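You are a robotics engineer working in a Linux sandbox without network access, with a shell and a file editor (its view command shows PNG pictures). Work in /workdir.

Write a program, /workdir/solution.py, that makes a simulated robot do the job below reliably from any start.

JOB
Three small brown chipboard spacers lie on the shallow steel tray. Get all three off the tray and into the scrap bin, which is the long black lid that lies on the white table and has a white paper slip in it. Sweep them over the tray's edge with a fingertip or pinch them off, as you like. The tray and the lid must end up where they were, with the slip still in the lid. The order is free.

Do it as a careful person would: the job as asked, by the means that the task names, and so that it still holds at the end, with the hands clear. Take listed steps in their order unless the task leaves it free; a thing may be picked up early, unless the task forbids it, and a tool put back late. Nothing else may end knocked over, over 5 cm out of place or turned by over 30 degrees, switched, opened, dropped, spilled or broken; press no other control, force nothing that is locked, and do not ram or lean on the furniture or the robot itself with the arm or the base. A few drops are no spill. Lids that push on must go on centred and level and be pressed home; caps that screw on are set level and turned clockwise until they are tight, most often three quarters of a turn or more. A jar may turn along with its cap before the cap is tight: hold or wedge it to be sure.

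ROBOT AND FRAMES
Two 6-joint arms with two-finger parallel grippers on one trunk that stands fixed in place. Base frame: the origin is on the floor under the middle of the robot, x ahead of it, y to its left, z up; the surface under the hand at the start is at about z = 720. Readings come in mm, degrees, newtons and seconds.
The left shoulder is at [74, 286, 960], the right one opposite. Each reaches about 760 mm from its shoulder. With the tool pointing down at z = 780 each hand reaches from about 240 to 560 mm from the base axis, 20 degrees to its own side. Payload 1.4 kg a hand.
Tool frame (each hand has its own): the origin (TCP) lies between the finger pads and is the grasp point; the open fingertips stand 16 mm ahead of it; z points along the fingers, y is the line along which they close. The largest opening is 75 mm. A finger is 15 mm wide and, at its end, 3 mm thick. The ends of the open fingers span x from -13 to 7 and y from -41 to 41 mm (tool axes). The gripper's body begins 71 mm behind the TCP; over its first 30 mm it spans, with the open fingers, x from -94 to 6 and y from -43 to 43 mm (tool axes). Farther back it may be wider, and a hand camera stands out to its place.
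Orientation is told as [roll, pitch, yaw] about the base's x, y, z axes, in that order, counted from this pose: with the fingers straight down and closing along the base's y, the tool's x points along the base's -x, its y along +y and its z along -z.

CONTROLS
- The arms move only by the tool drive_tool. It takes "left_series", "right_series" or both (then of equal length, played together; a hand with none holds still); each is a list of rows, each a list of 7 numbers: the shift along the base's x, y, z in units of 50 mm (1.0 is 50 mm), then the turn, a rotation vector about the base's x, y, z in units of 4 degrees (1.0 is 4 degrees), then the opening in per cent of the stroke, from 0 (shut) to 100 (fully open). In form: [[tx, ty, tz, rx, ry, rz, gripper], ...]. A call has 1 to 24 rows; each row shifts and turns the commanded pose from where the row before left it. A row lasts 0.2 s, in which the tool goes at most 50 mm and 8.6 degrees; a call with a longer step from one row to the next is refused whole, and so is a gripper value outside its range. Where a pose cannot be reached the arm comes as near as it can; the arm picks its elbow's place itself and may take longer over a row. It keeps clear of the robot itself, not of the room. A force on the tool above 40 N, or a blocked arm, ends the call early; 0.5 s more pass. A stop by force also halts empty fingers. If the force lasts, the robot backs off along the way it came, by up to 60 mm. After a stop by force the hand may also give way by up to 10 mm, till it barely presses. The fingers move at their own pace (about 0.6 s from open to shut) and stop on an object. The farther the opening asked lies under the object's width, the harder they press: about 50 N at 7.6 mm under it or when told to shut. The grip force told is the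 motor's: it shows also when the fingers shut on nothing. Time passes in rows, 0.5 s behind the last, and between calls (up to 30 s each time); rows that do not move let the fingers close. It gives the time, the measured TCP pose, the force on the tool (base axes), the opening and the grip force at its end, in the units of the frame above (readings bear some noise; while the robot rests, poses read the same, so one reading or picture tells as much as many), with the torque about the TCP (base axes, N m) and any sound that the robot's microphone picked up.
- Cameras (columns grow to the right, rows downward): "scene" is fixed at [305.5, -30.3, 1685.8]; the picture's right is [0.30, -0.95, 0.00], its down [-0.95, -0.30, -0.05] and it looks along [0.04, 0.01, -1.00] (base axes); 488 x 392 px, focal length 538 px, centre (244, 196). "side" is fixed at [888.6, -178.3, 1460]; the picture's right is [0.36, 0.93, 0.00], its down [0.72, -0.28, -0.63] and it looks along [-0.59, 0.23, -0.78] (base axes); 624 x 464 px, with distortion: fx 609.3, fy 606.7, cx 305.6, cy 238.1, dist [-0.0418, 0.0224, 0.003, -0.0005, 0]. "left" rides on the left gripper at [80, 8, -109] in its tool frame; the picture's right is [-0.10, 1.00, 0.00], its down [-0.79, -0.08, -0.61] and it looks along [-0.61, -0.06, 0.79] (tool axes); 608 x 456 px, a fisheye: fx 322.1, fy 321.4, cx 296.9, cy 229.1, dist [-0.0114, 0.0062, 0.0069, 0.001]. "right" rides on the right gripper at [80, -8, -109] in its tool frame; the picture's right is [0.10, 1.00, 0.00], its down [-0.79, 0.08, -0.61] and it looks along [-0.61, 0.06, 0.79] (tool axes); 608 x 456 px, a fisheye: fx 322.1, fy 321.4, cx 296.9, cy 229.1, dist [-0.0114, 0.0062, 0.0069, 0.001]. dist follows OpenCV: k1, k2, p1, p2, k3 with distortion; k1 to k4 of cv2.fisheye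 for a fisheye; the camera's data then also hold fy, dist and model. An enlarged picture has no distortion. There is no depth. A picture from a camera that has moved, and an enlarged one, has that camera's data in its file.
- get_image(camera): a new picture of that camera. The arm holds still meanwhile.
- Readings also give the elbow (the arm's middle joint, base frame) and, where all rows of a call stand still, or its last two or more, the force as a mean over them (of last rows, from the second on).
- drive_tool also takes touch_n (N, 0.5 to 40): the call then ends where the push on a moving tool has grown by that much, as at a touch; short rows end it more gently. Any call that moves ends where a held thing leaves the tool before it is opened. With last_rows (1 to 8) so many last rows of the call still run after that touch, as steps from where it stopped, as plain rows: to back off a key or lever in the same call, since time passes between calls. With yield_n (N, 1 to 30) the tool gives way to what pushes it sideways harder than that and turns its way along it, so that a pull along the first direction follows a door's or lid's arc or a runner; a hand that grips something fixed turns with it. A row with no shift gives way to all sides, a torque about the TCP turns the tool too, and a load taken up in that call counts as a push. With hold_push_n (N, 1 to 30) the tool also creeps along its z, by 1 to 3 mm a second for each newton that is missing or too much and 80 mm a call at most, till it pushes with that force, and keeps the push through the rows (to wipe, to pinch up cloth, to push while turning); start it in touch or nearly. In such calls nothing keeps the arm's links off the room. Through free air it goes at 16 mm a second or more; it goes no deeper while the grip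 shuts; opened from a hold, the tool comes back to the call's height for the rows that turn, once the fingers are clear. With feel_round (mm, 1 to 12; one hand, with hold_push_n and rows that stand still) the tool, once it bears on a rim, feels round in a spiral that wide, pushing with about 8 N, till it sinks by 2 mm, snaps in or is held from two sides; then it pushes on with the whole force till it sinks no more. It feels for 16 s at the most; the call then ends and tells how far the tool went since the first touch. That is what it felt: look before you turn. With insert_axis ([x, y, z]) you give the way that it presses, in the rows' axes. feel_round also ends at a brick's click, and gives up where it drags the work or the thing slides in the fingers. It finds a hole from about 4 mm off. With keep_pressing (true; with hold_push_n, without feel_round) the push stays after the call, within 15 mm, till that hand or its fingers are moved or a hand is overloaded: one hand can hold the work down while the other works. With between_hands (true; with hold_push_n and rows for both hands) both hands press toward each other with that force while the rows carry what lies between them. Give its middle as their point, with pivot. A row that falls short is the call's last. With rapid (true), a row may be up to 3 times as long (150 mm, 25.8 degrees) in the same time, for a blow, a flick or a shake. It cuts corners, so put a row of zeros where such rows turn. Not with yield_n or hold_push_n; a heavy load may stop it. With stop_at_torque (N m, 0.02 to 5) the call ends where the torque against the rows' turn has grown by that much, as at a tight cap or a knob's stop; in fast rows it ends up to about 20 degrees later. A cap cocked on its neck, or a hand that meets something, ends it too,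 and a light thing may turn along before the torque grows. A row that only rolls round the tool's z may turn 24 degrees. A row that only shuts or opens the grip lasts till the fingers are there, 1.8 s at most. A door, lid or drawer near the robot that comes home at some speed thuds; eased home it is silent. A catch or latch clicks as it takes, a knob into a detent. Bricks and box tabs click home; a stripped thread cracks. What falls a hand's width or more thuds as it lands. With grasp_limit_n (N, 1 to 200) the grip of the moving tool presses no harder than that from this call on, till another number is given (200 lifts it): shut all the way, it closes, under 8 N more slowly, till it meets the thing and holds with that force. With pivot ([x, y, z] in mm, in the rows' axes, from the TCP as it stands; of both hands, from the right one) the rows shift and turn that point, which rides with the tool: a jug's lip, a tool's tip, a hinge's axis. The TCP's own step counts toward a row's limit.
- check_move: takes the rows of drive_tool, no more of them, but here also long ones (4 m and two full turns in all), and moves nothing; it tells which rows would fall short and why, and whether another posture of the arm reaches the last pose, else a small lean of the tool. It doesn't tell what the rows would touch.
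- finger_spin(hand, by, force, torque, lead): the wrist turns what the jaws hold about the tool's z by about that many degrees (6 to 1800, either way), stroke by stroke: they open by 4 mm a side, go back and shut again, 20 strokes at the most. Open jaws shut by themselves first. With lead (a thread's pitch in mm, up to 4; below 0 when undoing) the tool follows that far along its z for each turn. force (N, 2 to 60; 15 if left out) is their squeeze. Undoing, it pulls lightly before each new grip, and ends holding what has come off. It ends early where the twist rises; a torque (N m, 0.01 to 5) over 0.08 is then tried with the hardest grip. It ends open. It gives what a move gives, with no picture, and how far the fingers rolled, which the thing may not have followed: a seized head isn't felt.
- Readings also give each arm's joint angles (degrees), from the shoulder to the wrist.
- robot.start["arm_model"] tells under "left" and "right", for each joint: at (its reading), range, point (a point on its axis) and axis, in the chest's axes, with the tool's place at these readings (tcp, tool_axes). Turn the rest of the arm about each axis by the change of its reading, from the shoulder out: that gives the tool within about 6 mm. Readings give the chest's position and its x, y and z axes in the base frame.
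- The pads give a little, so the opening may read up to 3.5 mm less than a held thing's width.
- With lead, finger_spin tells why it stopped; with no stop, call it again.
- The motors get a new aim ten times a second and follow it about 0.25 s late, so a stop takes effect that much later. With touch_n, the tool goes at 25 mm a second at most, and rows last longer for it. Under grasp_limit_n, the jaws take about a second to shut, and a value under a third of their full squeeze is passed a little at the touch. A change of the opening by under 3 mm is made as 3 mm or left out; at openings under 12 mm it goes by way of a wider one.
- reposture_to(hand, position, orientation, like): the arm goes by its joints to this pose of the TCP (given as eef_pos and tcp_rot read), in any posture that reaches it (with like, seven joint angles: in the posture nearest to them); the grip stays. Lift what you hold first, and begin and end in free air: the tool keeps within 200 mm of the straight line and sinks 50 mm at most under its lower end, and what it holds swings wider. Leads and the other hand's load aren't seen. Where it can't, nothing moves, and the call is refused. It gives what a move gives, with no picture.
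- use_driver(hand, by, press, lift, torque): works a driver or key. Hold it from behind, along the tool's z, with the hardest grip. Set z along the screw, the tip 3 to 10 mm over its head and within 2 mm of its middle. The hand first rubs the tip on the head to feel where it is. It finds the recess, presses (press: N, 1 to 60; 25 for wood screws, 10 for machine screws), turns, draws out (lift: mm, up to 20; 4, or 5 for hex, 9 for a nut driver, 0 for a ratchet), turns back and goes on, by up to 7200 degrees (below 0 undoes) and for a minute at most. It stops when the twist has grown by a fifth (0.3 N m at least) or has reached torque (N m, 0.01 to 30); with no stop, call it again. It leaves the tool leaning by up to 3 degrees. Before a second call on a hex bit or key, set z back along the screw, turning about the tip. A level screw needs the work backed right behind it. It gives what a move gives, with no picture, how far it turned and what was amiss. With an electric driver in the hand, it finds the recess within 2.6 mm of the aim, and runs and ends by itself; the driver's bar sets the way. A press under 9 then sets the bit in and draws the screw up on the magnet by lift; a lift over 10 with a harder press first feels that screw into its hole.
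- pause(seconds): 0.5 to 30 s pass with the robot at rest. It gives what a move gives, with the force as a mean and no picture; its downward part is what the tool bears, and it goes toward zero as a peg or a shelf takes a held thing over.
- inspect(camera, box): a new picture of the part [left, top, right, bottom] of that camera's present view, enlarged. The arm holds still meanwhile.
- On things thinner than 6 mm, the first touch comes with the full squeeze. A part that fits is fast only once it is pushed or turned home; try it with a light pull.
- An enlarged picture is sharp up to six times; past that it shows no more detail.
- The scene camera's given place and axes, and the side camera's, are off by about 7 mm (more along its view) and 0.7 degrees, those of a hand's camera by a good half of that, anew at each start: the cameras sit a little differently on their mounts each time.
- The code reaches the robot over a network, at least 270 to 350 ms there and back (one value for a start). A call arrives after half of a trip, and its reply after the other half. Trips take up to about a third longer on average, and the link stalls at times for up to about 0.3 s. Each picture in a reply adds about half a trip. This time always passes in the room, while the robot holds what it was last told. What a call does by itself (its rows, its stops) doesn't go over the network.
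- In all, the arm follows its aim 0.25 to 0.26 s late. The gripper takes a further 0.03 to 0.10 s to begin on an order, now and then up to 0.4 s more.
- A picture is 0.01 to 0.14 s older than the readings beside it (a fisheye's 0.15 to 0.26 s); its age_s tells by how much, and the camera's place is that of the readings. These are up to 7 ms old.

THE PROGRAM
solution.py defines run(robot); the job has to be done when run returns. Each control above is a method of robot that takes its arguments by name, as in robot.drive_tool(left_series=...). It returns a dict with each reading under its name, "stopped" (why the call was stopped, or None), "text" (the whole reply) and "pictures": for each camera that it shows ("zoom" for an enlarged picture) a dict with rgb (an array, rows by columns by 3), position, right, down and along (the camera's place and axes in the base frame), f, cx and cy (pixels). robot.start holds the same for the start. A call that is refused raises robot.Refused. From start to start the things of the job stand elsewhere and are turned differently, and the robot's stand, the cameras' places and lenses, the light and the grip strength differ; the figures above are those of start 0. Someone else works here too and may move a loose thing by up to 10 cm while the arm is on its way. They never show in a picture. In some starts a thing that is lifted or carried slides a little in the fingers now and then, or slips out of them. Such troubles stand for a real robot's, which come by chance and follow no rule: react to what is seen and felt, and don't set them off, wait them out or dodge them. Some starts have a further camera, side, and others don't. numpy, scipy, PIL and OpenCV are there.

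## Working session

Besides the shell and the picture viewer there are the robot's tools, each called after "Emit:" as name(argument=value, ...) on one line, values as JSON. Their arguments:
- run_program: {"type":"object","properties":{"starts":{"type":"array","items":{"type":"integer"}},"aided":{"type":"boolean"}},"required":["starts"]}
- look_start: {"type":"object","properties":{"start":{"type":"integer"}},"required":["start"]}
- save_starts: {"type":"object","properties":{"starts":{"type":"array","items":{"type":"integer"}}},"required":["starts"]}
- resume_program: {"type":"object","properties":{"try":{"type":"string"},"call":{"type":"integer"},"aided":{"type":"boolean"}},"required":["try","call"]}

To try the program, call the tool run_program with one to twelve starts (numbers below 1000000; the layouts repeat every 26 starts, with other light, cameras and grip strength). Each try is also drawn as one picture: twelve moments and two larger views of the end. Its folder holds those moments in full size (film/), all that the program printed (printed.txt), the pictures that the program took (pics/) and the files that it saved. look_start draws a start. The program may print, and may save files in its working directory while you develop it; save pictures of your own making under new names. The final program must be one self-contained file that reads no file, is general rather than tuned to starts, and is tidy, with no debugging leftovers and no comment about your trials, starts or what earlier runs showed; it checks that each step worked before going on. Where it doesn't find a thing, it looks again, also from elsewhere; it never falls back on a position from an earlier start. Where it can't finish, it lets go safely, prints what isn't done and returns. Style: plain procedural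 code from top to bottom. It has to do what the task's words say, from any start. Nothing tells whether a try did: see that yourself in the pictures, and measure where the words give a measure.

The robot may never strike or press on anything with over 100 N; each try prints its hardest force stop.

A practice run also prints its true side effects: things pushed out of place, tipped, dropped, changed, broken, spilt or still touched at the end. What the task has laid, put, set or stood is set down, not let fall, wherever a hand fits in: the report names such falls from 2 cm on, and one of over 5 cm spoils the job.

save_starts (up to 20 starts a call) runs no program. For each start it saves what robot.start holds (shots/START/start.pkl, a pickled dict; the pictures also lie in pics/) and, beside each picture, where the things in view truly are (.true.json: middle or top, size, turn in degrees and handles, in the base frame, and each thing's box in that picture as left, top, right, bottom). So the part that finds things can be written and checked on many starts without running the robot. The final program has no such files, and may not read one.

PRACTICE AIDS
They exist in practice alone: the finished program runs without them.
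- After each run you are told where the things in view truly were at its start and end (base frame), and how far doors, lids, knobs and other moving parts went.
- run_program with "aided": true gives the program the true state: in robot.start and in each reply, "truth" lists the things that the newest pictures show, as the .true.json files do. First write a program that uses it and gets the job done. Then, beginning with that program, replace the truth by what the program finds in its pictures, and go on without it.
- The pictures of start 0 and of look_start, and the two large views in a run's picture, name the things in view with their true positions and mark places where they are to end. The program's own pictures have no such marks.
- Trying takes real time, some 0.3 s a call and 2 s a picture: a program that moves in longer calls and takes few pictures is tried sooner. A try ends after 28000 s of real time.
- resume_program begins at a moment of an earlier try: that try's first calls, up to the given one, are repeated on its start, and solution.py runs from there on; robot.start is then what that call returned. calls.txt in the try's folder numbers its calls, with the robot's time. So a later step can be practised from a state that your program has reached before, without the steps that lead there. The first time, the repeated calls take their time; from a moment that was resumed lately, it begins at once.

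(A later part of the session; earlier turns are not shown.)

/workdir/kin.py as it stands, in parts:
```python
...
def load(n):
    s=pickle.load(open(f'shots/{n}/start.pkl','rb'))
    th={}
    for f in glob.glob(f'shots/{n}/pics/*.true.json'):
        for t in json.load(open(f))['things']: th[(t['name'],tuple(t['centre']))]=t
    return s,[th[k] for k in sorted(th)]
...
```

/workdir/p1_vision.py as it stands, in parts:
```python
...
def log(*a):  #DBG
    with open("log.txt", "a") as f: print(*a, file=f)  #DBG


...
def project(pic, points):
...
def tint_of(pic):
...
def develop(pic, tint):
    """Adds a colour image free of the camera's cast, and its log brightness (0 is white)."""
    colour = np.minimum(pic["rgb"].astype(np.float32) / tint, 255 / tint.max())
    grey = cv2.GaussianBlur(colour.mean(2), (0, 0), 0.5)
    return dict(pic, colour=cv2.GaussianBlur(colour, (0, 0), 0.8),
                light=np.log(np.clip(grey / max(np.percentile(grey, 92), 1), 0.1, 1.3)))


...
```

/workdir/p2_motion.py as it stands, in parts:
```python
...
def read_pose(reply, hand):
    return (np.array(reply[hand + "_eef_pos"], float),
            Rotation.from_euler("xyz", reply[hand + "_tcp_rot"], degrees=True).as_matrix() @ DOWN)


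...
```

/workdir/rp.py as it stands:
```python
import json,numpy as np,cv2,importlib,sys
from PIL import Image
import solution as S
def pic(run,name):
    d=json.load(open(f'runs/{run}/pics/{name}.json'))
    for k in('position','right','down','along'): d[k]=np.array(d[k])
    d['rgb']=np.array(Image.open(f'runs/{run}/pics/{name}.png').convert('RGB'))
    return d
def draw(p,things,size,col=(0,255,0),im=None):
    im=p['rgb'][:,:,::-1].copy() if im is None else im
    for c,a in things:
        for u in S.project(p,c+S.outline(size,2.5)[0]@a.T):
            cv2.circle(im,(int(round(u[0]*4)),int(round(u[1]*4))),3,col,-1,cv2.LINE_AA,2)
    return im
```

View /workdir/view/m.png

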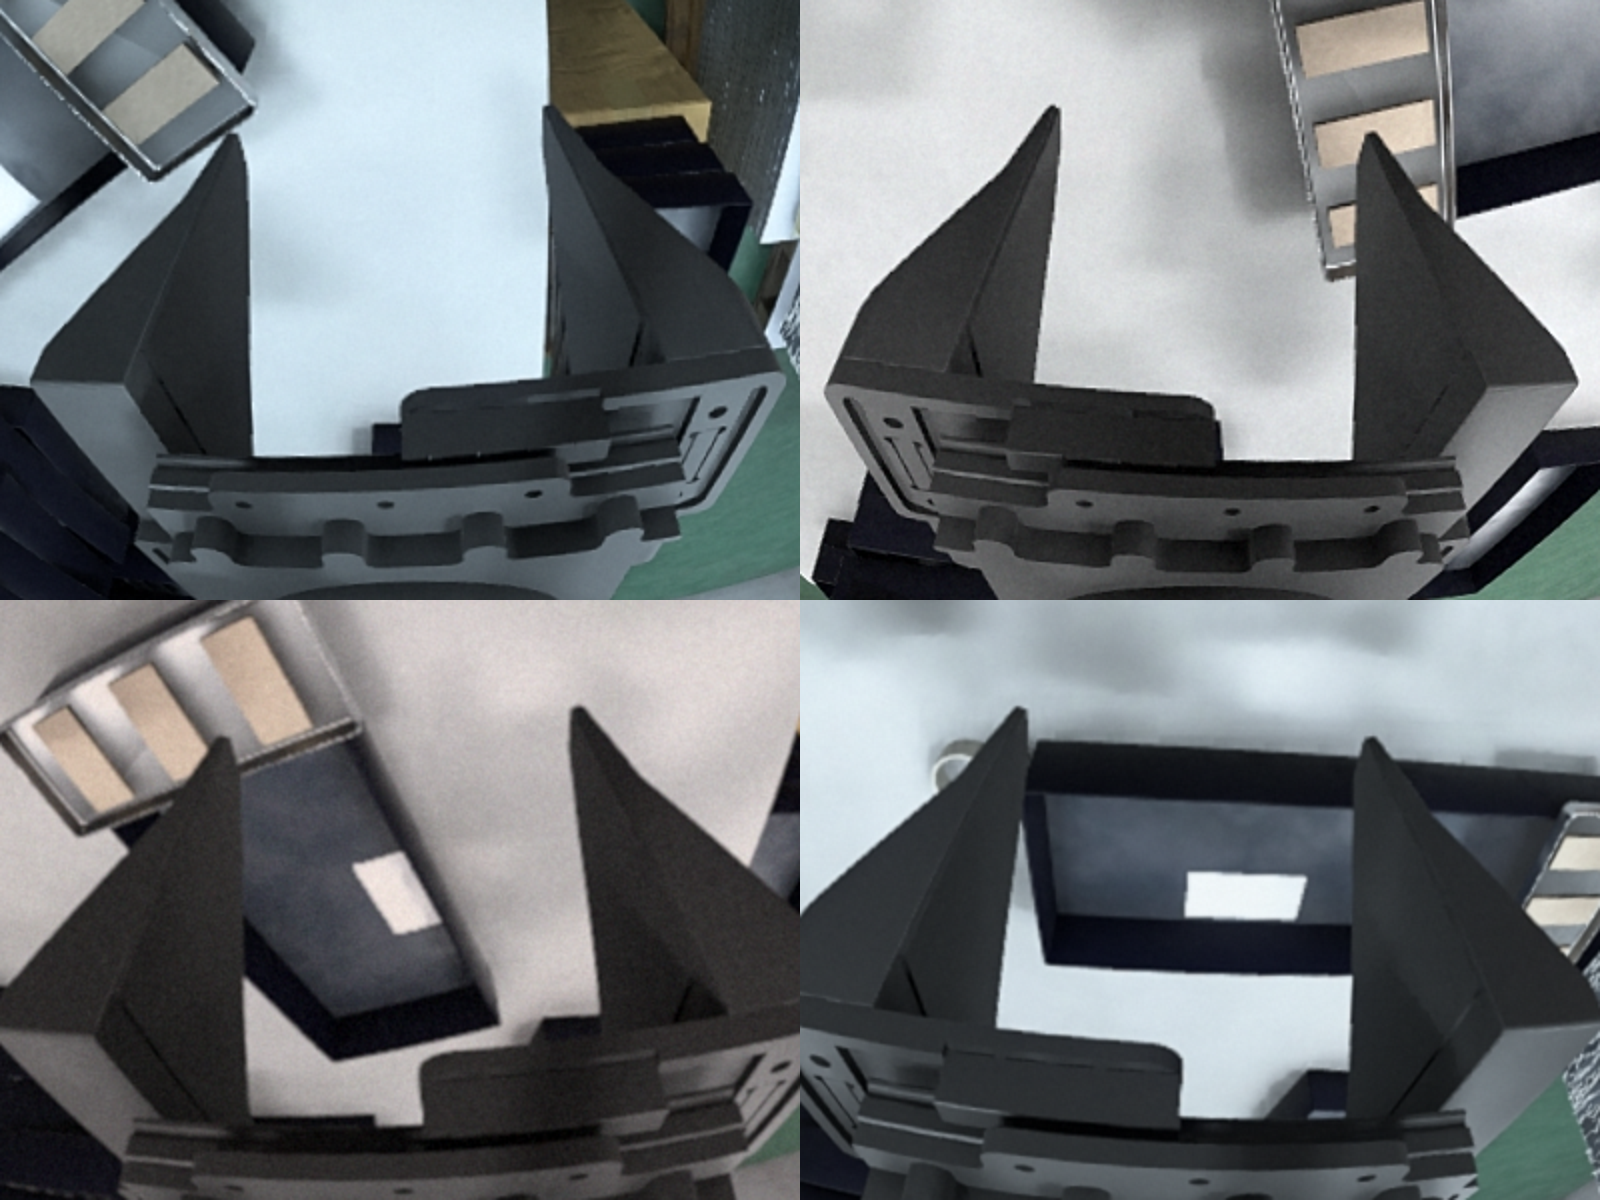

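```bash
cd /workdir && python3 - <<'E'
import glob,re
for d in sorted(glob.glob('runs/010_start*')):
    L=open(d+'/log.txt').read().split('\n')
    for i,l in enumerate(L):
        m=re.search(r' q4 [\d.]+ (.+)',l)
        if m and m[1].strip(): print(d[5:],i,l[:30],m[1][:260])
E
python3 - <<'E'
import glob,re
for d in sorted(glob.glob('/workdir/runs/009_start*')):
    L=open(d+'/printed.txt').read().split('\n')
    for i,l in enumerate(L):
        m=re.search(r' q4 [\d.]+ (.+)',l)
        if m and m[1].strip(): print(d[14:],i,l[:30],m[1][:200])
E
grep -E "survey|FAILED" runs/010_start1054/log.txt | cut -c1-250 | head -7
```

```text
010_start1054 67       91.9 left aim [435.3 143 stopped in row 1 (left hand): the held thing left the tool; the commanded pose is now the measured one 
010_start3136 102       144.2 left aim [496.3  1 stopped in row 1 (left hand): the held thing left the tool; the commanded pose is now the measured one 
010_start4177 65       98.9 right aim [375.8  - stopped in row 1 (right hand): the held thing left the tool; the commanded pose is now the measured one 
survey lid [516.2 108.6 776. ] tray [338.7 151.8 790. ] slip False todo [326.5  94.5 784. ] [339.8 153.2 784. ] [353. 210. 784.] done
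survey lid [500.7 101.6 776. ] tray [330.  139.8 790. ] slip False todo [317.8  81.1 784. ] [344.9 199.2 784. ] [356.5 143.  784. ] done [429.8  94.8 728. ]
survey lid [500.7 101.6 776. ] tray [330.9 138.3 790. ] slip True todo [344.9 199.2 784. ] [350.7 146.9 784. ] done [429.8  94.8 728. ] [435.9 137.8 728. ]
FAILED sight
survey lid [500.7 101.6 776. ] tray [330.9 138.3 790. ] slip True todo [344.9 199.2 784. ] [354.6 143.  784. ] done [429.8  94.8 728. ] [435.9 137.8 728. ]
survey lid [501.9 101.3 776. ] tray [328.7 140.1 790. ] slip False todo [348.  162.1 784. ] [369.3 193.1 784. ] done [521.1  80.2 728. ] [429.   94.5 728. ] [435.1 137.5 728. ]
FAILED sight
```

```bash
cd /workdir && sed -n 56,72p runs/010_start1054/log.txt | cut -c1-190; echo; sed -n 92,112p runs/010_start3136/log.txt | cut -c1-190; echo;  sed -n 58,70p runs/010_start4177/log.txt | cut -c1-190; python3 - <<'E'
from PIL import Image
import glob
fs=sorted(glob.glob('runs/010_start1054/pics/*_scene.png'));fs=[fs[1],fs[2],fs[3],fs[-1]]
print(fs)
M=Image.new('RGB',(1464,1176))
for i,f in enumerate(fs):
    M.paste(Image.open(f).convert('RGB').resize((732,588),Image.BICUBIC),((i%2)*732,(i//2)*588))
M.save('view/m.png')
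E
```

```text
      73.8 left aim [314.4  78.4 791.3] read [315.9, 76.7, 796.6] [-0.5, -0.8, -10.2] tip [315.9  75.9 777.5] F [-2.4, 1.3, 2.4] w 45.1 q4 104.5  
      75.0 left aim [314.4  78.4 787.3] read [316.0, 76.6, 796.4] [-0.5, -0.8, -10.2] tip [316.   75.8 777.3] F [-0.5, 1.3, 7.4] w 45.1 q4 104.5  
   touch -2.5
      76.1 left aim [314.4  78.4 790.3] read [316.0, 76.6, 796.7] [-0.5, -0.8, -10.2] tip [316.   75.8 777.6] F [0.1, 0.4, 2.1] w 45.1 q4 104.4  
      78.1 left aim [314.4  78.4 790.3] read [316.2, 76.6, 796.6] [-0.5, -0.7, -9.9] tip [316.2  75.8 777.5] F [0.7, -0.5, 3.3] w 29.4 q4 104.3  
      80.1 left aim [314.4  78.4 851.1] read [312.5, 79.6, 844.7] [0.2, 0.5, -10.0] tip [312.2  79.  825.6] F [0.1, 0.7, -2.6] w 29.4 q4 100.0  
   held True [ 3.  -0.   5.7] [ 0.   0.2 -0.1] tip [ 0.  -0.5 16. ]
   lay plan 3.4 [435.6 141.7 724. ] [-72.  24. -52.] [-0.  -0.2  0.1]
      86.1 left aim [435.6 142.1 841.1] read [434.5, 140.7, 843.3] [-0.3, -1.1, -10.3] tip [434.6 140.2 824.2] F [-9.9, 2.8, -0.1] w 27.3 q4 75.5  
   TRUTH core[487,-220,729]/90 dish[335,143,783]/-13 lid[507,105,748]/78 offcut[348,202,782]/77 offcut[435,98,726]/76 offcut[440,142,726]/77 slip[579,141,725]/0
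   hand: tray [5.2 1.9] 0.42
   hand: lid [2.5 1.2] 0.52
      91.9 left aim [435.3 143.7 777.5] read [436.0, 140.2, 843.9] [-0.4, -1.1, -10.5] tip [436.1 139.7 824.8] F [-0.2, -0.5, 0.4] w 0.0 q4 74.9 stopped in row 1 (left hand): the held thing 
      93.3 left aim [436.  140.2 843.9] read [435.9, 140.0, 843.9] [-0.4, -1.1, -10.6] tip [436.  139.5 824.8] F [-0.9, -0.1, 0.0] w 38.9 q4 74.9  
      96.4 left aim [ 190.  460. 1000.] read [189.6, 460.0, 996.0] [-0.3, 0.7, -0.1] tip [189.3 459.6 976.9] F [0.8, -0.5, -2.3] w 75.1 q4 107.7  
   TRUTH dish[335,143,783]/-13 lid[507,105,748]/78 offcut[348,202,782]/77 offcut[435,98,726]/76 offcut[440,142,726]/77
   lid/tray [500.7 101.6 776. ] 0.81 0.81

   grip plan 12.0 0.0 0.0 42.0
      129.2 left aim [301.1 -62.9 812.4] read [303.9, -66.1, 817.3] [-0.2, -0.7, -136.4] tip [303.7 -65.9 799. ] F [0.4, 0.7, 1.6] w 41.9 q4 76.6  
   off [ 3.1  2.  19. ] twist [ 0.2  0.  -0.4]
      133.0 left aim [301.1 -62.9 790.4] read [303.6, -66.0, 797.1] [-0.1, -0.7, -136.4] tip [303.4 -65.8 778.8] F [-0.6, 0.7, 2.4] w 41.9 q4 78.5  
      134.2 left aim [301.1 -62.9 786.4] read [303.8, -65.9, 796.9] [-0.1, -0.7, -136.4] tip [303.6 -65.7 778.6] F [-0.4, 1.1, 3.8] w 41.9 q4 78.5  
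   touch -1.5
      135.2 left aim [301.1 -62.9 789.4] read [303.5, -66.1, 797.2] [-0.1, -0.6, -136.4] tip [303.3 -65.9 778.9] F [-1.0, 1.0, 3.0] w 41.9 q4 78.5  
      137.2 left aim [301.1 -62.9 789.4] read [303.7, -66.1, 797.1] [-0.2, -0.5, -136.4] tip [303.5 -65.8 778.8] F [1.1, -3.2, 5.7] w 29.3 q4 78.3  
      139.3 left aim [301.1 -62.9 850.3] read [301.4, -60.5, 839.7] [-1.7, -0.1, -136.3] tip [301.  -59.8 821.5] F [1.0, -0.5, -2.2] w 26.6 q4 73.9  
   held False [-3.3 -1.9  5.3] [-0.2 -0.2  0.4] tip [ 0.  -0.4 16. ]
   lay plan 7.9 [496.1  20.1 724. ] [ 12. -12. -52.] [ -0.5  -0.  179.6]
      144.2 left aim [496.3  19.8 840.3] read [303.2, -60.5, 841.6] [-1.7, -0.3, -136.1] tip [302.7 -59.9 823.4] F [-1.0, -2.1, 0.6] w 0.0 q4 73.4 stopped in row 1 (left hand): the held thin
      148.0 left aim [496.3  19.8 840.3] read [495.3, 18.2, 844.5] [0.2, -0.6, -136.2] tip [495.1  18.4 826.2] F [-11.5, 9.2, -1.0] w 0.0 q4 37.4  
      149.2 left aim [496.3  19.8 840.3] read [495.6, 17.9, 844.5] [0.4, -0.5, -136.2] tip [495.5  18.1 826.2] F [-0.5, -0.3, -0.1] w 39.1 q4 37.5  
      154.0 left aim [ 190.  460. 1000.] read [189.5, 457.5, 998.1] [-0.1, 0.0, 0.2] tip [189.7 457.1 979.8] F [-3.4, -3.5, -3.9] w 75.1 q4 107.9  
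   TRUTH core[450,-416,729]/90 dish[345,-113,783]/40 lid[478,3,748]/131 offcut[304,-63,782]/130 offcut[405,-20,726]/130 offcut[447,-59,726]/131
   lid/tray [494.2   8.8 776. ] 0.86 0.88
   lid/tray [555.4  59.6 776. ] 0.67 0.37
   lid/tray [495.6   9.1 776. ] 0.86 0.87
survey lid [494.2   8.8 776. ] tray [ 358.9 -108.1  790. ] slip True todo [314.6 -58.4 784. ] done [460.6 -55.1 728. ] [417.6 -16.2 728. ]
   option left [314.6 -58.4 784. ] 40 22.0 21.5

   held True [-4.7  0.   2.3] [-0.8 -2.6 -0.3] tip [ 0.  -1.4 16. ]
   lay plan 6.8 [380.1  -3.  725.5] [ 12.  -12.  -50.5] [-2.7  0.3  0.3]
      92.0 right aim [378.8  -2.5 838.5] read [380.3, -1.8, 839.6] [0.3, 2.7, 100.8] tip [381.7  -2.1 823.1] F [-5.3, -6.2, -0.4] w 29.3 q4 65.1  
   TRUTH core[500,-369,729]/90 dish[405,-188,783]/94 lid[387,-13,748]/-176 offcut[344,-193,782]/-176 offcut[379,-10,820]/-173/tilt1 offcut[398,-84,726]/-175 slip[332,45,725]/0
   hand: tray [40.5  7.5] 0.02
   hand: lid [20.   0.6] 0.25
      96.2 right aim [377.3  -3.4 777.9] read [380.3, -2.2, 782.5] [0.4, 3.4, 100.8] tip [381.7  -2.7 766. ] F [-5.3, -5.5, 2.1] w 29.3 q4 69.8  
      97.9 right aim [375.8  -3.6 749.4] read [379.2, -1.8, 754.7] [0.4, 3.4, 100.9] tip [380.6  -2.3 738.2] F [0.9, 1.4, 2.1] w 29.3 q4 71.1  
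      98.9 right aim [375.8  -3.6 733.7] read [377.8, -2.5, 752.2] [0.6, 3.9, 101.0] tip [379.1  -3.1 735.7] F [1.5, 2.6, 1.7] w 12.8 q4 71.1 stopped in row 1 (right hand): the held thing le
      100.1 right aim [377.8  -2.5 748.2] read [378.3, -2.9, 752.1] [0.6, 3.8, 100.9] tip [379.6  -3.5 735.6] F [-2.3, -3.5, 0.9] w 0.0 q4 71.1  
   laid 10.1 [-0.5 -0.5 10.1]
      101.3 right aim [377.8  -2.5 751.2] read [378.2, -2.8, 752.3] [0.6, 3.8, 100.9] tip [379.5  -3.4 735.8] F [0.4, -0.1, 0.8] w 0.0 q4 71.1  
      102.8 right aim [377.8  -2.5 751.2] read [378.4, -3.0, 752.3] [0.6, 3.8, 100.9] tip [379.7  -3.6 735.8] F [0.4, -0.4, 0.0] w 38.9 q4 71.1  
['runs/010_start1054/pics/004_scene.png', 'runs/010_start1054/pics/042_scene.png', 'runs/010_start1054/pics/073_scene.png', 'runs/010_start1054/pics/171_scene.png']
```

View /workdir/view/m.png

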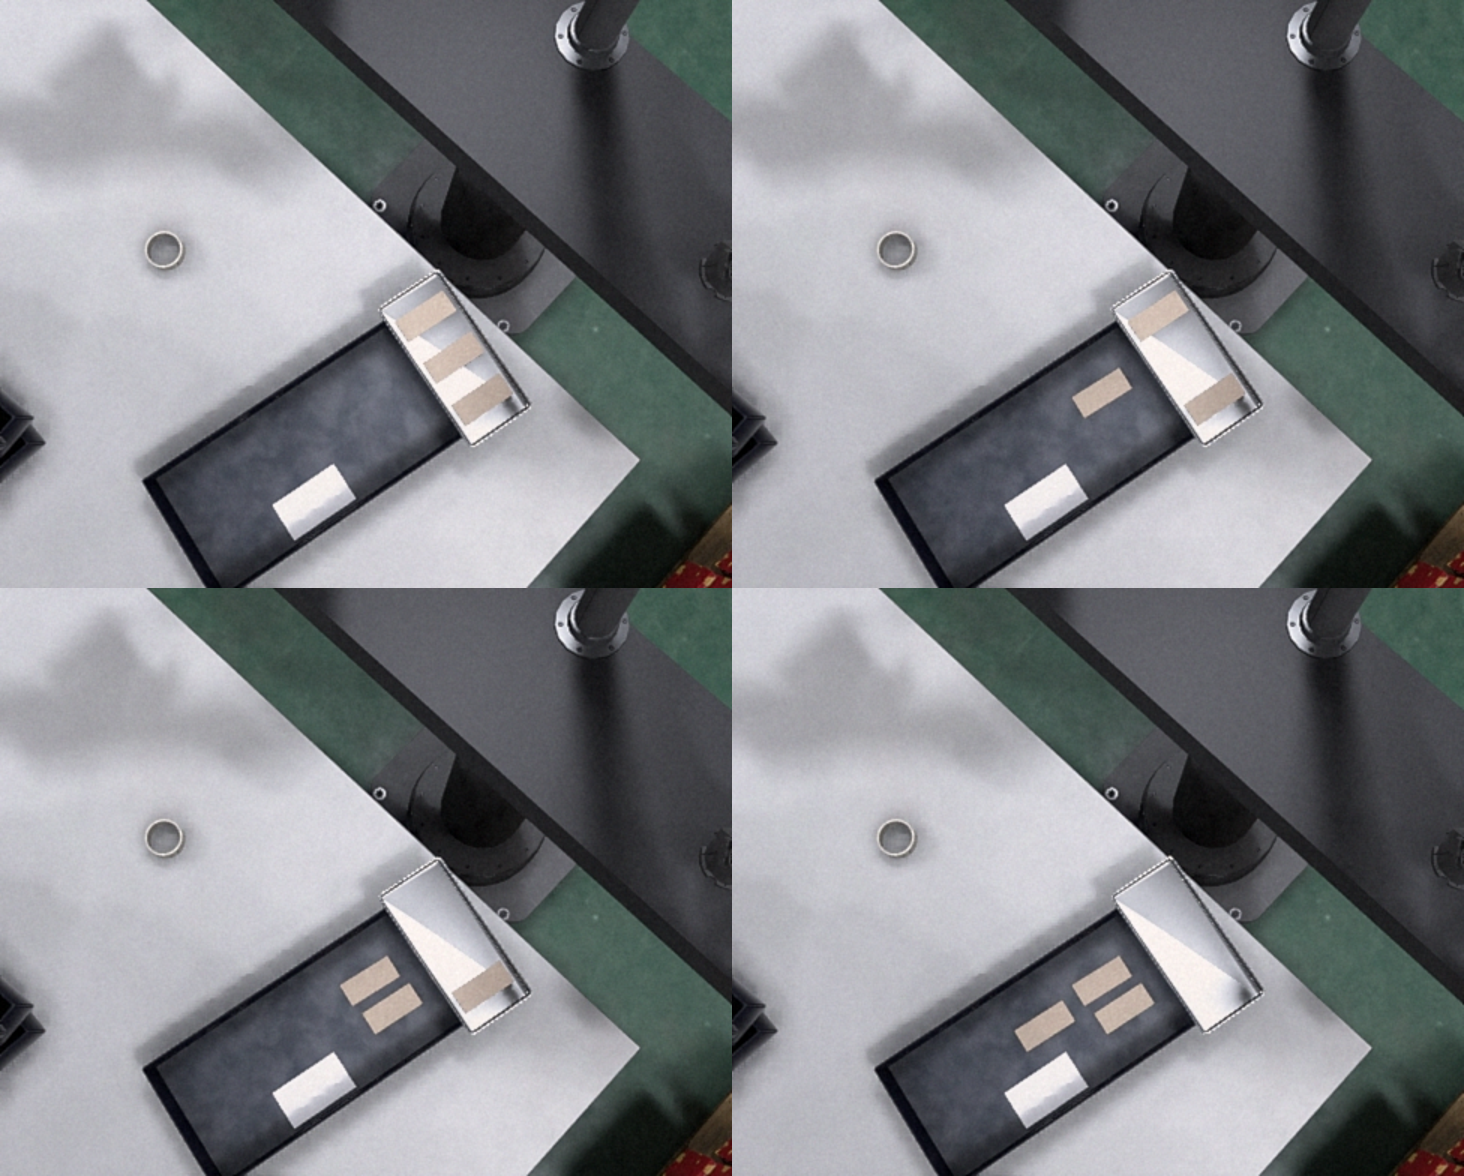

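```bash
cd /workdir && cat > fcal.py <<'E'
import glob,json,pickle,sys,re,itertools
from rp import *
from scipy.optimize import minimize
np.set_printoptions(precision=2,suppress=True,linewidth=200)
def toolcam(hand):
    s=pickle.load(open('shots/0/start.pkl','rb'));p=s['pictures'][hand];pl,ax=S.read_pose(s,hand)
    return dict(position=ax.T@(np.array(p['position'])-pl),**{k:ax.T@np.array(p[k]) for k in('right','down','along')})
def items():
    out=[]
    for n in range(26):
        s=pickle.load(open(f'shots/{n}/start.pkl','rb'))
        for h in S.HANDS:
            p=s['pictures'][h];pl,ax=S.read_pose(s,h)
            p=dict(p,position=ax.T@(np.array(p['position'])-pl),**{k:ax.T@np.array(p[k]) for k in('right','down','along')})
            out.append((n,h,S.develop(p,S.tint_of(p)),s[h+'_width']))
    return out
if __name__=='__main__':
    for n,h,p,w in items()[:12]: print(n,h,p['position'],p['along'],p['right'],p['f'],p['cx'],p['cy'],p['rgb'].shape,w)
E
python3 fcal.py
```

```text
0 left [  80.12    8.51 -109.8 ] [-0.61 -0.06  0.79] [-0.1  1.   0. ] 322.1 296.9 229.1 (456, 608, 3) 75.0
0 right [  80.48   -8.03 -109.06] [-0.61  0.06  0.79] [ 0.1  1.  -0. ] 322.1 296.9 229.1 (456, 608, 3) 75.0
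1 left [  80.61    8.21 -109.79] [-0.61 -0.06  0.79] [-0.1  1.   0. ] 322.1 296.9 229.1 (456, 608, 3) 75.0
1 right [  80.08   -8.7  -108.55] [-0.61  0.06  0.79] [0.1 1.  0. ] 322.1 296.9 229.1 (456, 608, 3) 75.0
2 left [  80.88    8.01 -109.61] [-0.61 -0.06  0.79] [-0.1  1.   0. ] 322.1 296.9 229.1 (456, 608, 3) 75.1
2 right [  79.92   -8.25 -108.46] [-0.61  0.06  0.79] [0.1 1.  0. ] 322.1 296.9 229.1 (456, 608, 3) 75.1
3 left [  80.03    7.23 -110.14] [-0.61 -0.06  0.79] [-0.1  1.  -0. ] 322.1 296.9 229.1 (456, 608, 3) 75.0
3 right [  80.15   -7.52 -108.48] [-0.61  0.06  0.79] [ 0.1  1.  -0. ] 322.1 296.9 229.1 (456, 608, 3) 75.0
4 left [  80.14    7.   -110.16] [-0.61 -0.06  0.79] [-0.1  1.   0. ] 322.1 296.9 229.1 (456, 608, 3) 74.9
4 right [  79.61   -7.41 -108.87] [-0.61  0.06  0.79] [0.1 1.  0. ] 322.1 296.9 229.1 (456, 608, 3) 74.9
5 left [  79.3     8.15 -110.29] [-0.61 -0.06  0.79] [-0.1  1.  -0. ] 322.1 296.9 229.1 (456, 608, 3) 75.0
5 right [  80.47   -7.53 -108.38] [-0.61  0.06  0.79] [ 0.1  1.  -0. ] 322.1 296.9 229.1 (456, 608, 3) 75.0
```

```bash
cd /workdir && cat > fcal2.py <<'E'
from fcal import *
import time
H=np.arange(2,46,2.)
def model(w,par):
    # returns points (tool axes) and tangents, outer edges then inner edges
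    t=np.interp(H,(0,28,46),par[0:3]); xi=-np.interp(H,(0,12,46),par[3:6])
    P=[]
    for sg in(-1,1):
        P.append(np.stack([np.full_like(H,par[6]),sg*(w/2+t),16-H],1))
        P.append(np.stack([xi,np.full_like(H,sg*w/2),16-H],1))
    return np.array(P)
def geom(p,P,d):
    A=np.array([p['right'],p['down'],p['along']])
    uv=S.project(p,P[None]-(d@A)[:,None,None])
    t=np.gradient(uv,axis=2);n=t[...,::-1]*[1,-1]/np.linalg.norm(t,axis=-1,keepdims=True)
    return uv,n
def at(p,uv):
    sh=uv.shape[:-1];uv=uv.reshape(len(uv),-1,2).astype(np.float32)
    return cv2.remap(p['light'],uv[...,0],uv[...,1],cv2.INTER_LINEAR,borderMode=cv2.BORDER_REPLICATE).reshape(sh)
def at2(p,uv):
    sh=uv.shape[:-1];uv=uv.reshape(len(uv),-1,2).astype(np.float32)
    return cv2.remap(p['colour'],uv[...,0],uv[...,1],cv2.INTER_LINEAR,borderMode=cv2.BORDER_REPLICATE).reshape(*sh,3)
def score(p,P,d,probe):
    uv,n=geom(p,P,d)
    e=np.abs(np.log((at2(p,uv+probe*n)+15)/(at2(p,uv-probe*n)+15))).max(-1)
    return (e/(e+0.5)).mean((1,2))
def fit(p,P):
    d=np.zeros(3)
    for reach,step,probe in((12,1.0,2.0),(1,0.25,1.0)):
        l=np.arange(-reach,reach+.01,step)
        g=d+np.array(list(itertools.product(l,l,2*l)))
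        s=score(p,P,g,probe);d=g[s.argmax()]
    return d,s.max()
if __name__=='__main__':
    I=items()
    par=np.array([3,8.6,15.5,6,18,52,7.])
    t0=time.time()
    D=[fit(p,model(w,par)) for n,h,p,w in I];print(time.time()-t0)
    ds=np.array([d for d,s in D]);print(np.median(ds,0),ds.std(0),np.array([s for d,s in D]))
    for it in range(3):
        ds-=0*ds.mean(0)
        def f(x):
            return -np.mean([score(p,model(w,x[:7]),(d+x[7:])[None],1.2)[0] for (n,h,p,w),d in zip(I,ds)])
        r=minimize(f,np.r_[par,0,0,0],method='Powell',options=dict(maxiter=3,xtol=1e-2));par=r.x[:7];print(r.x,r.fun)
        D=[fit(p,model(w,par)) for n,h,p,w in I]
        ds=np.array([d for d,s in D]);print(ds.mean(0),ds.std(0),np.array([s for d,s in D]).min(),np.array([s for d,s in D]).mean())
    pickle.dump((par,ds),open('fcal.pkl','wb'))
    ims=[]
    for (n,h,p,w),(d,s) in sorted(zip(I,D),key=lambda x:x[1][1])[:6]:
        im=cv2.resize(p['rgb'][:,:,::-1],None,fx=2,fy=2,interpolation=cv2.INTER_CUBIC)
        for u in geom(p,model(w,par),d[None])[0].reshape(-1,2): cv2.circle(im,(int((u[0]*2+.5)*4),int((u[1]*2+.5)*4)),5,(0,255,0),-1,cv2.LINE_AA,2)
        ims.append(im[280:720,280:920]);print(n,h,d,s)
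    cv2.imwrite('view/m.png',np.vstack([np.hstack(ims[:3]),np.hstack(ims[3:])]))
E
time python3 fcal2.py
```

```text
11.781044483184814
[ 0.  -3.5  6. ] [2.73 2.8  6.13] [0.32 0.37 0.33 0.29 0.34 0.36 0.37 0.34 0.38 0.39 0.37 0.33 0.32 0.34 0.37 0.41 0.32 0.34 0.41 0.38 0.36 0.39 0.38 0.42 0.39 0.38 0.36 0.39 0.38 0.35 0.43 0.41 0.4  0.42 0.37 0.42 0.37 0.38 0.39
 0.45 0.35 0.36 0.4  0.36 0.37 0.42 0.3  0.38 0.33 0.38 0.4  0.35]
[ 2.37  8.61 16.81 11.15 19.62 40.95  6.91  0.01  0.04 -0.31] -0.5107714
[ 0.33 -3.88  5.43] [2.22 2.97 4.33] 0.39742938 0.5001749
[ 2.23  8.53 16.79 11.16 19.76 40.66  6.96 -0.    0.05 -0.02] -0.53444916
[ 0.33 -3.87  5.46] [2.21 2.98 4.39] 0.3984929 0.50069296
[ 2.21  8.53 16.74 11.   19.86 40.65  6.98  0.    0.    0.  ] -0.534675
[ 0.32 -3.88  5.47] [2.22 2.98 4.4 ] 0.3998602 0.5007045
1 right [-0.5  1.  -2. ] 0.3998602
23 left [-3.75 -3.    8.  ] 0.40339652
14 right [-1.75  1.25 -2.5 ] 0.43238315
6 right [1.25 1.75 2.  ] 0.43846846
0 left [-0.75 -2.    8.5 ] 0.44146168
5 right [4.5 1.  0. ] 0.44493026
real	0m54.735s
user	0m52.565s
sys	0m3.782s
```

View /workdir/view/m.png

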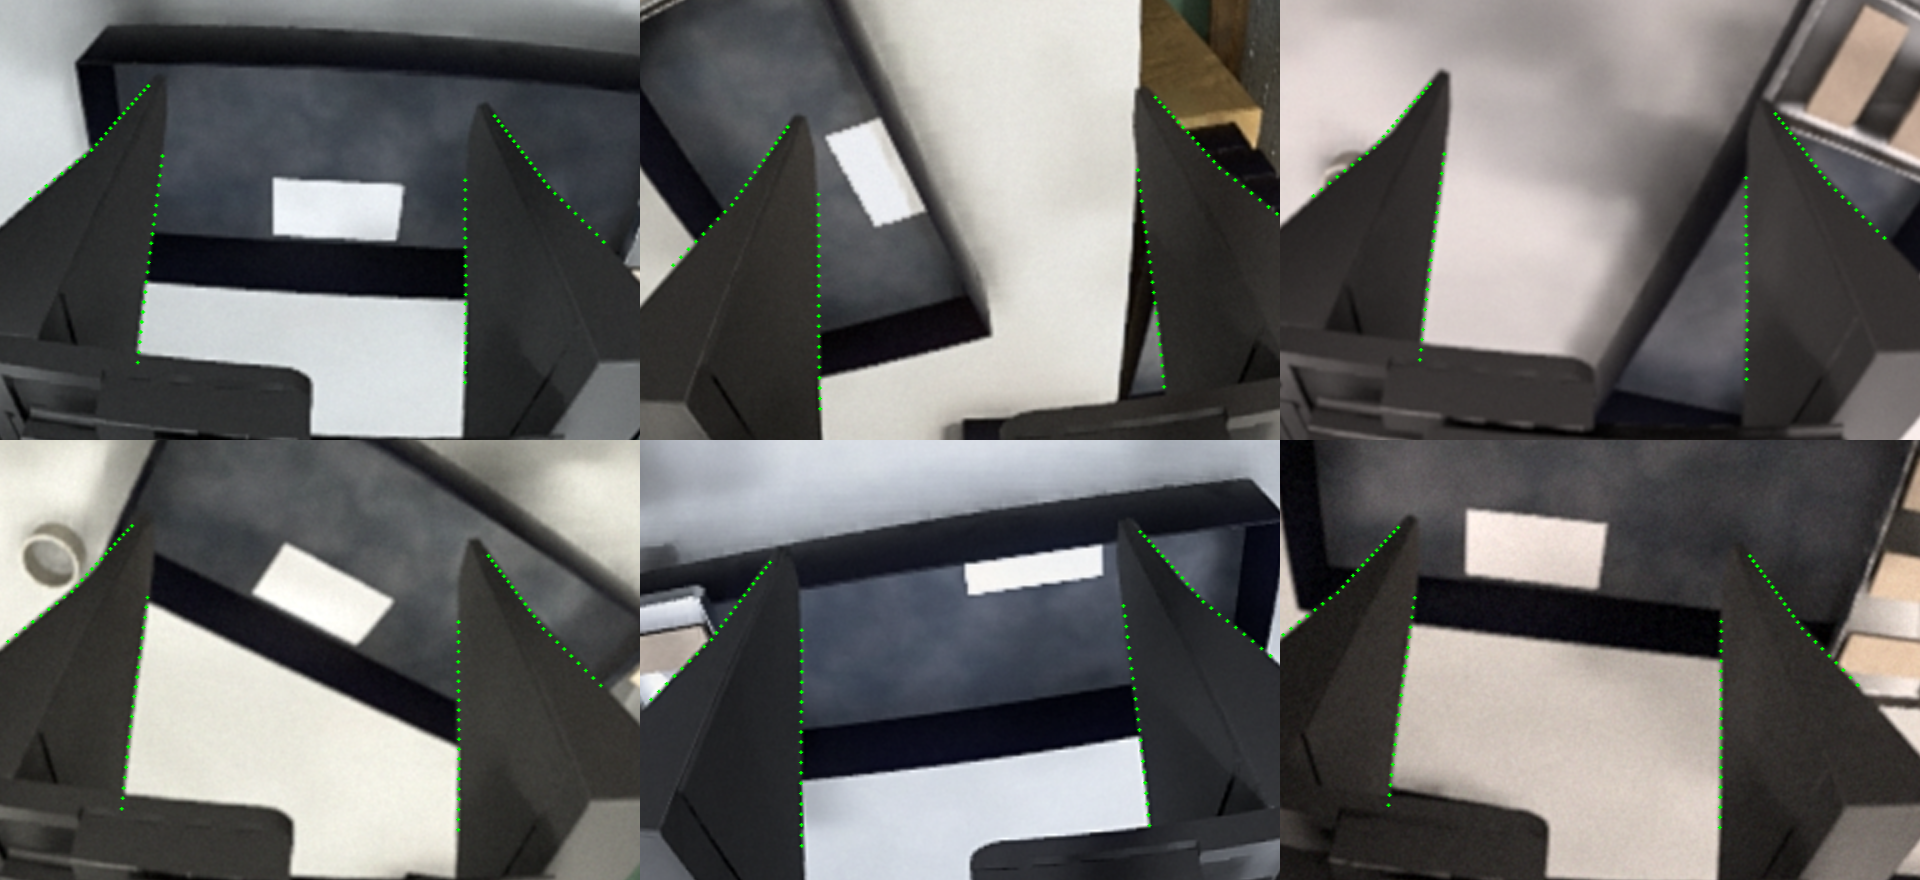

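```bash
cd /workdir && cat > fcal3.py <<'E'
from fcal2 import *
import os
I=items();par,ds=pickle.load(open('fcal.pkl','rb'))
par=np.array([3,8.6,15.5,8,18,45,7.])
for it in range(3):
    ds-=ds.mean(0)
    def f(x): return -np.mean([score(p,model(w,x),d[None],2.5-0.6*it)[0] for (n,h,p,w),d in zip(I,ds)])
    r=minimize(f,par,method='Powell',options=dict(maxiter=4,xtol=1e-2));par=r.x;print(r.x,r.fun)
    D=[fit(p,model(w,par)) for n,h,p,w in I]
    ds=np.array([d for d,s in D]);print(ds.mean(0),ds.std(0),np.array([s for d,s in D]).min(),np.array([s for d,s in D]).mean())
pickle.dump((par,ds),open('fcal3.pkl','wb'))
res=[]
for d in sorted(glob.glob('runs/009_*')+glob.glob('runs/010_*')):
    T=open(d+('/log.txt' if os.path.exists(d+'/log.txt') else '/printed.txt')).read()
    h=re.search(r'(left|right) aim.*\n\s+touch (\S+)',T);y=re.search(r'held True.*tip \[\s*\S+\s+(\S+)',T)
    p=pic(d[5:],'000_'+h[1]);t=toolcam(h[1]);p=S.develop(dict(p,**t),S.tint_of(p))
    dd,s=fit(p,model(75.,par));v=dd@np.array([t['right'],t['down'],t['along']])
    print(d[5:],h[1],'z',-v[2].round(1),h[2],'y',-v[1].round(1),y and y[1],round(s,2))
    if y: res.append([-v[2]-float(h[2]),-v[1]-float(y[1])])
print(np.mean(res,0),np.std(res,0))
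E
time python3 fcal3.py
```

```text
[ 1.88  6.44 13.83  4.59 14.8  37.32  7.11] -0.60483205
[ 0.34 -0.25  0.53] [2.22 2.99 4.36] 0.3718561 0.49510175
[ 1.92  6.88 14.26  4.18 15.2  37.01  6.79] -0.5793239
[ 0.33 -0.32  0.62] [2.23 2.98 4.36] 0.37390995 0.49838513
[ 2.07  7.09 14.55  3.59 15.32 36.45  6.57] -0.5192408
[ 0.32 -0.23  0.44] [2.24 3.   4.35] 0.37616757 0.49807808
009_start10 right z 0.1 0.4 y -3.8 -3.5 0.53
009_start11 left z -7.3 -7.4 y 2.4 1.4 0.5
009_start12 left z -2.0 -2.1 y 1.3 0. 0.51
009_start13 left z -0.1 0.4 y 2.9 1.5 0.51
009_start2 right z -3.0 -3.4 y 2.0 2.7 0.52
009_start3 left z -1.0 -1.6 y 1.4 0.1 0.47
009_start4 left z -3.9 -3.6 y -0.5 -0.9 0.57
009_start5 left z -2.9 -3.0 y -0.5 0.2 0.57
009_start6 left z -1.7 -1.8 y -1.6 -2.7 0.44
009_start7 right z -0.8 0.0 y -0.6 -0.9 0.59
009_start8 left z -4.8 -5.9 y 0.8 0.8 0.46
009_start9 left z -5.2 -4.1 y 0.6 -0.1 0.49
010_start10423 left z 6.2 5.4 y 2.5 2.9 0.5
010_start1054 left z -2.3 -2.1 y 0.6 -0.8 0.44
010_start11464 left z 3.2 1.5 y -3.3 -4.5 0.49
010_start12505 left z 7.9 11.4 y -0.4 None 0.5
010_start2095 left z 1.1 0.0 y -0.0 0.2 0.46
010_start3136 left z -0.3 -1.1 y 0.2 -0.4 0.53
010_start4177 right z -1.1 -0.1 y -1.4 -1.1 0.57
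010_start5218 right z 0.5 0.5 y -1.3 -0.8 0.49
010_start6259 right z 7.5 7.7 y 4.8 None 0.61
010_start7300 left z 1.3 0.1 y -3.3 -3.5 0.38
010_start8341 left z -8.0 -9.5 y -0.1 -0.9 0.54
010_start9382 left z -4.9 -5.1 y -1.0 -1.7 0.5
[0.25 0.42] [0.76 0.71]
real	0m52.392s
user	0m48.345s
sys	0m3.523s
```

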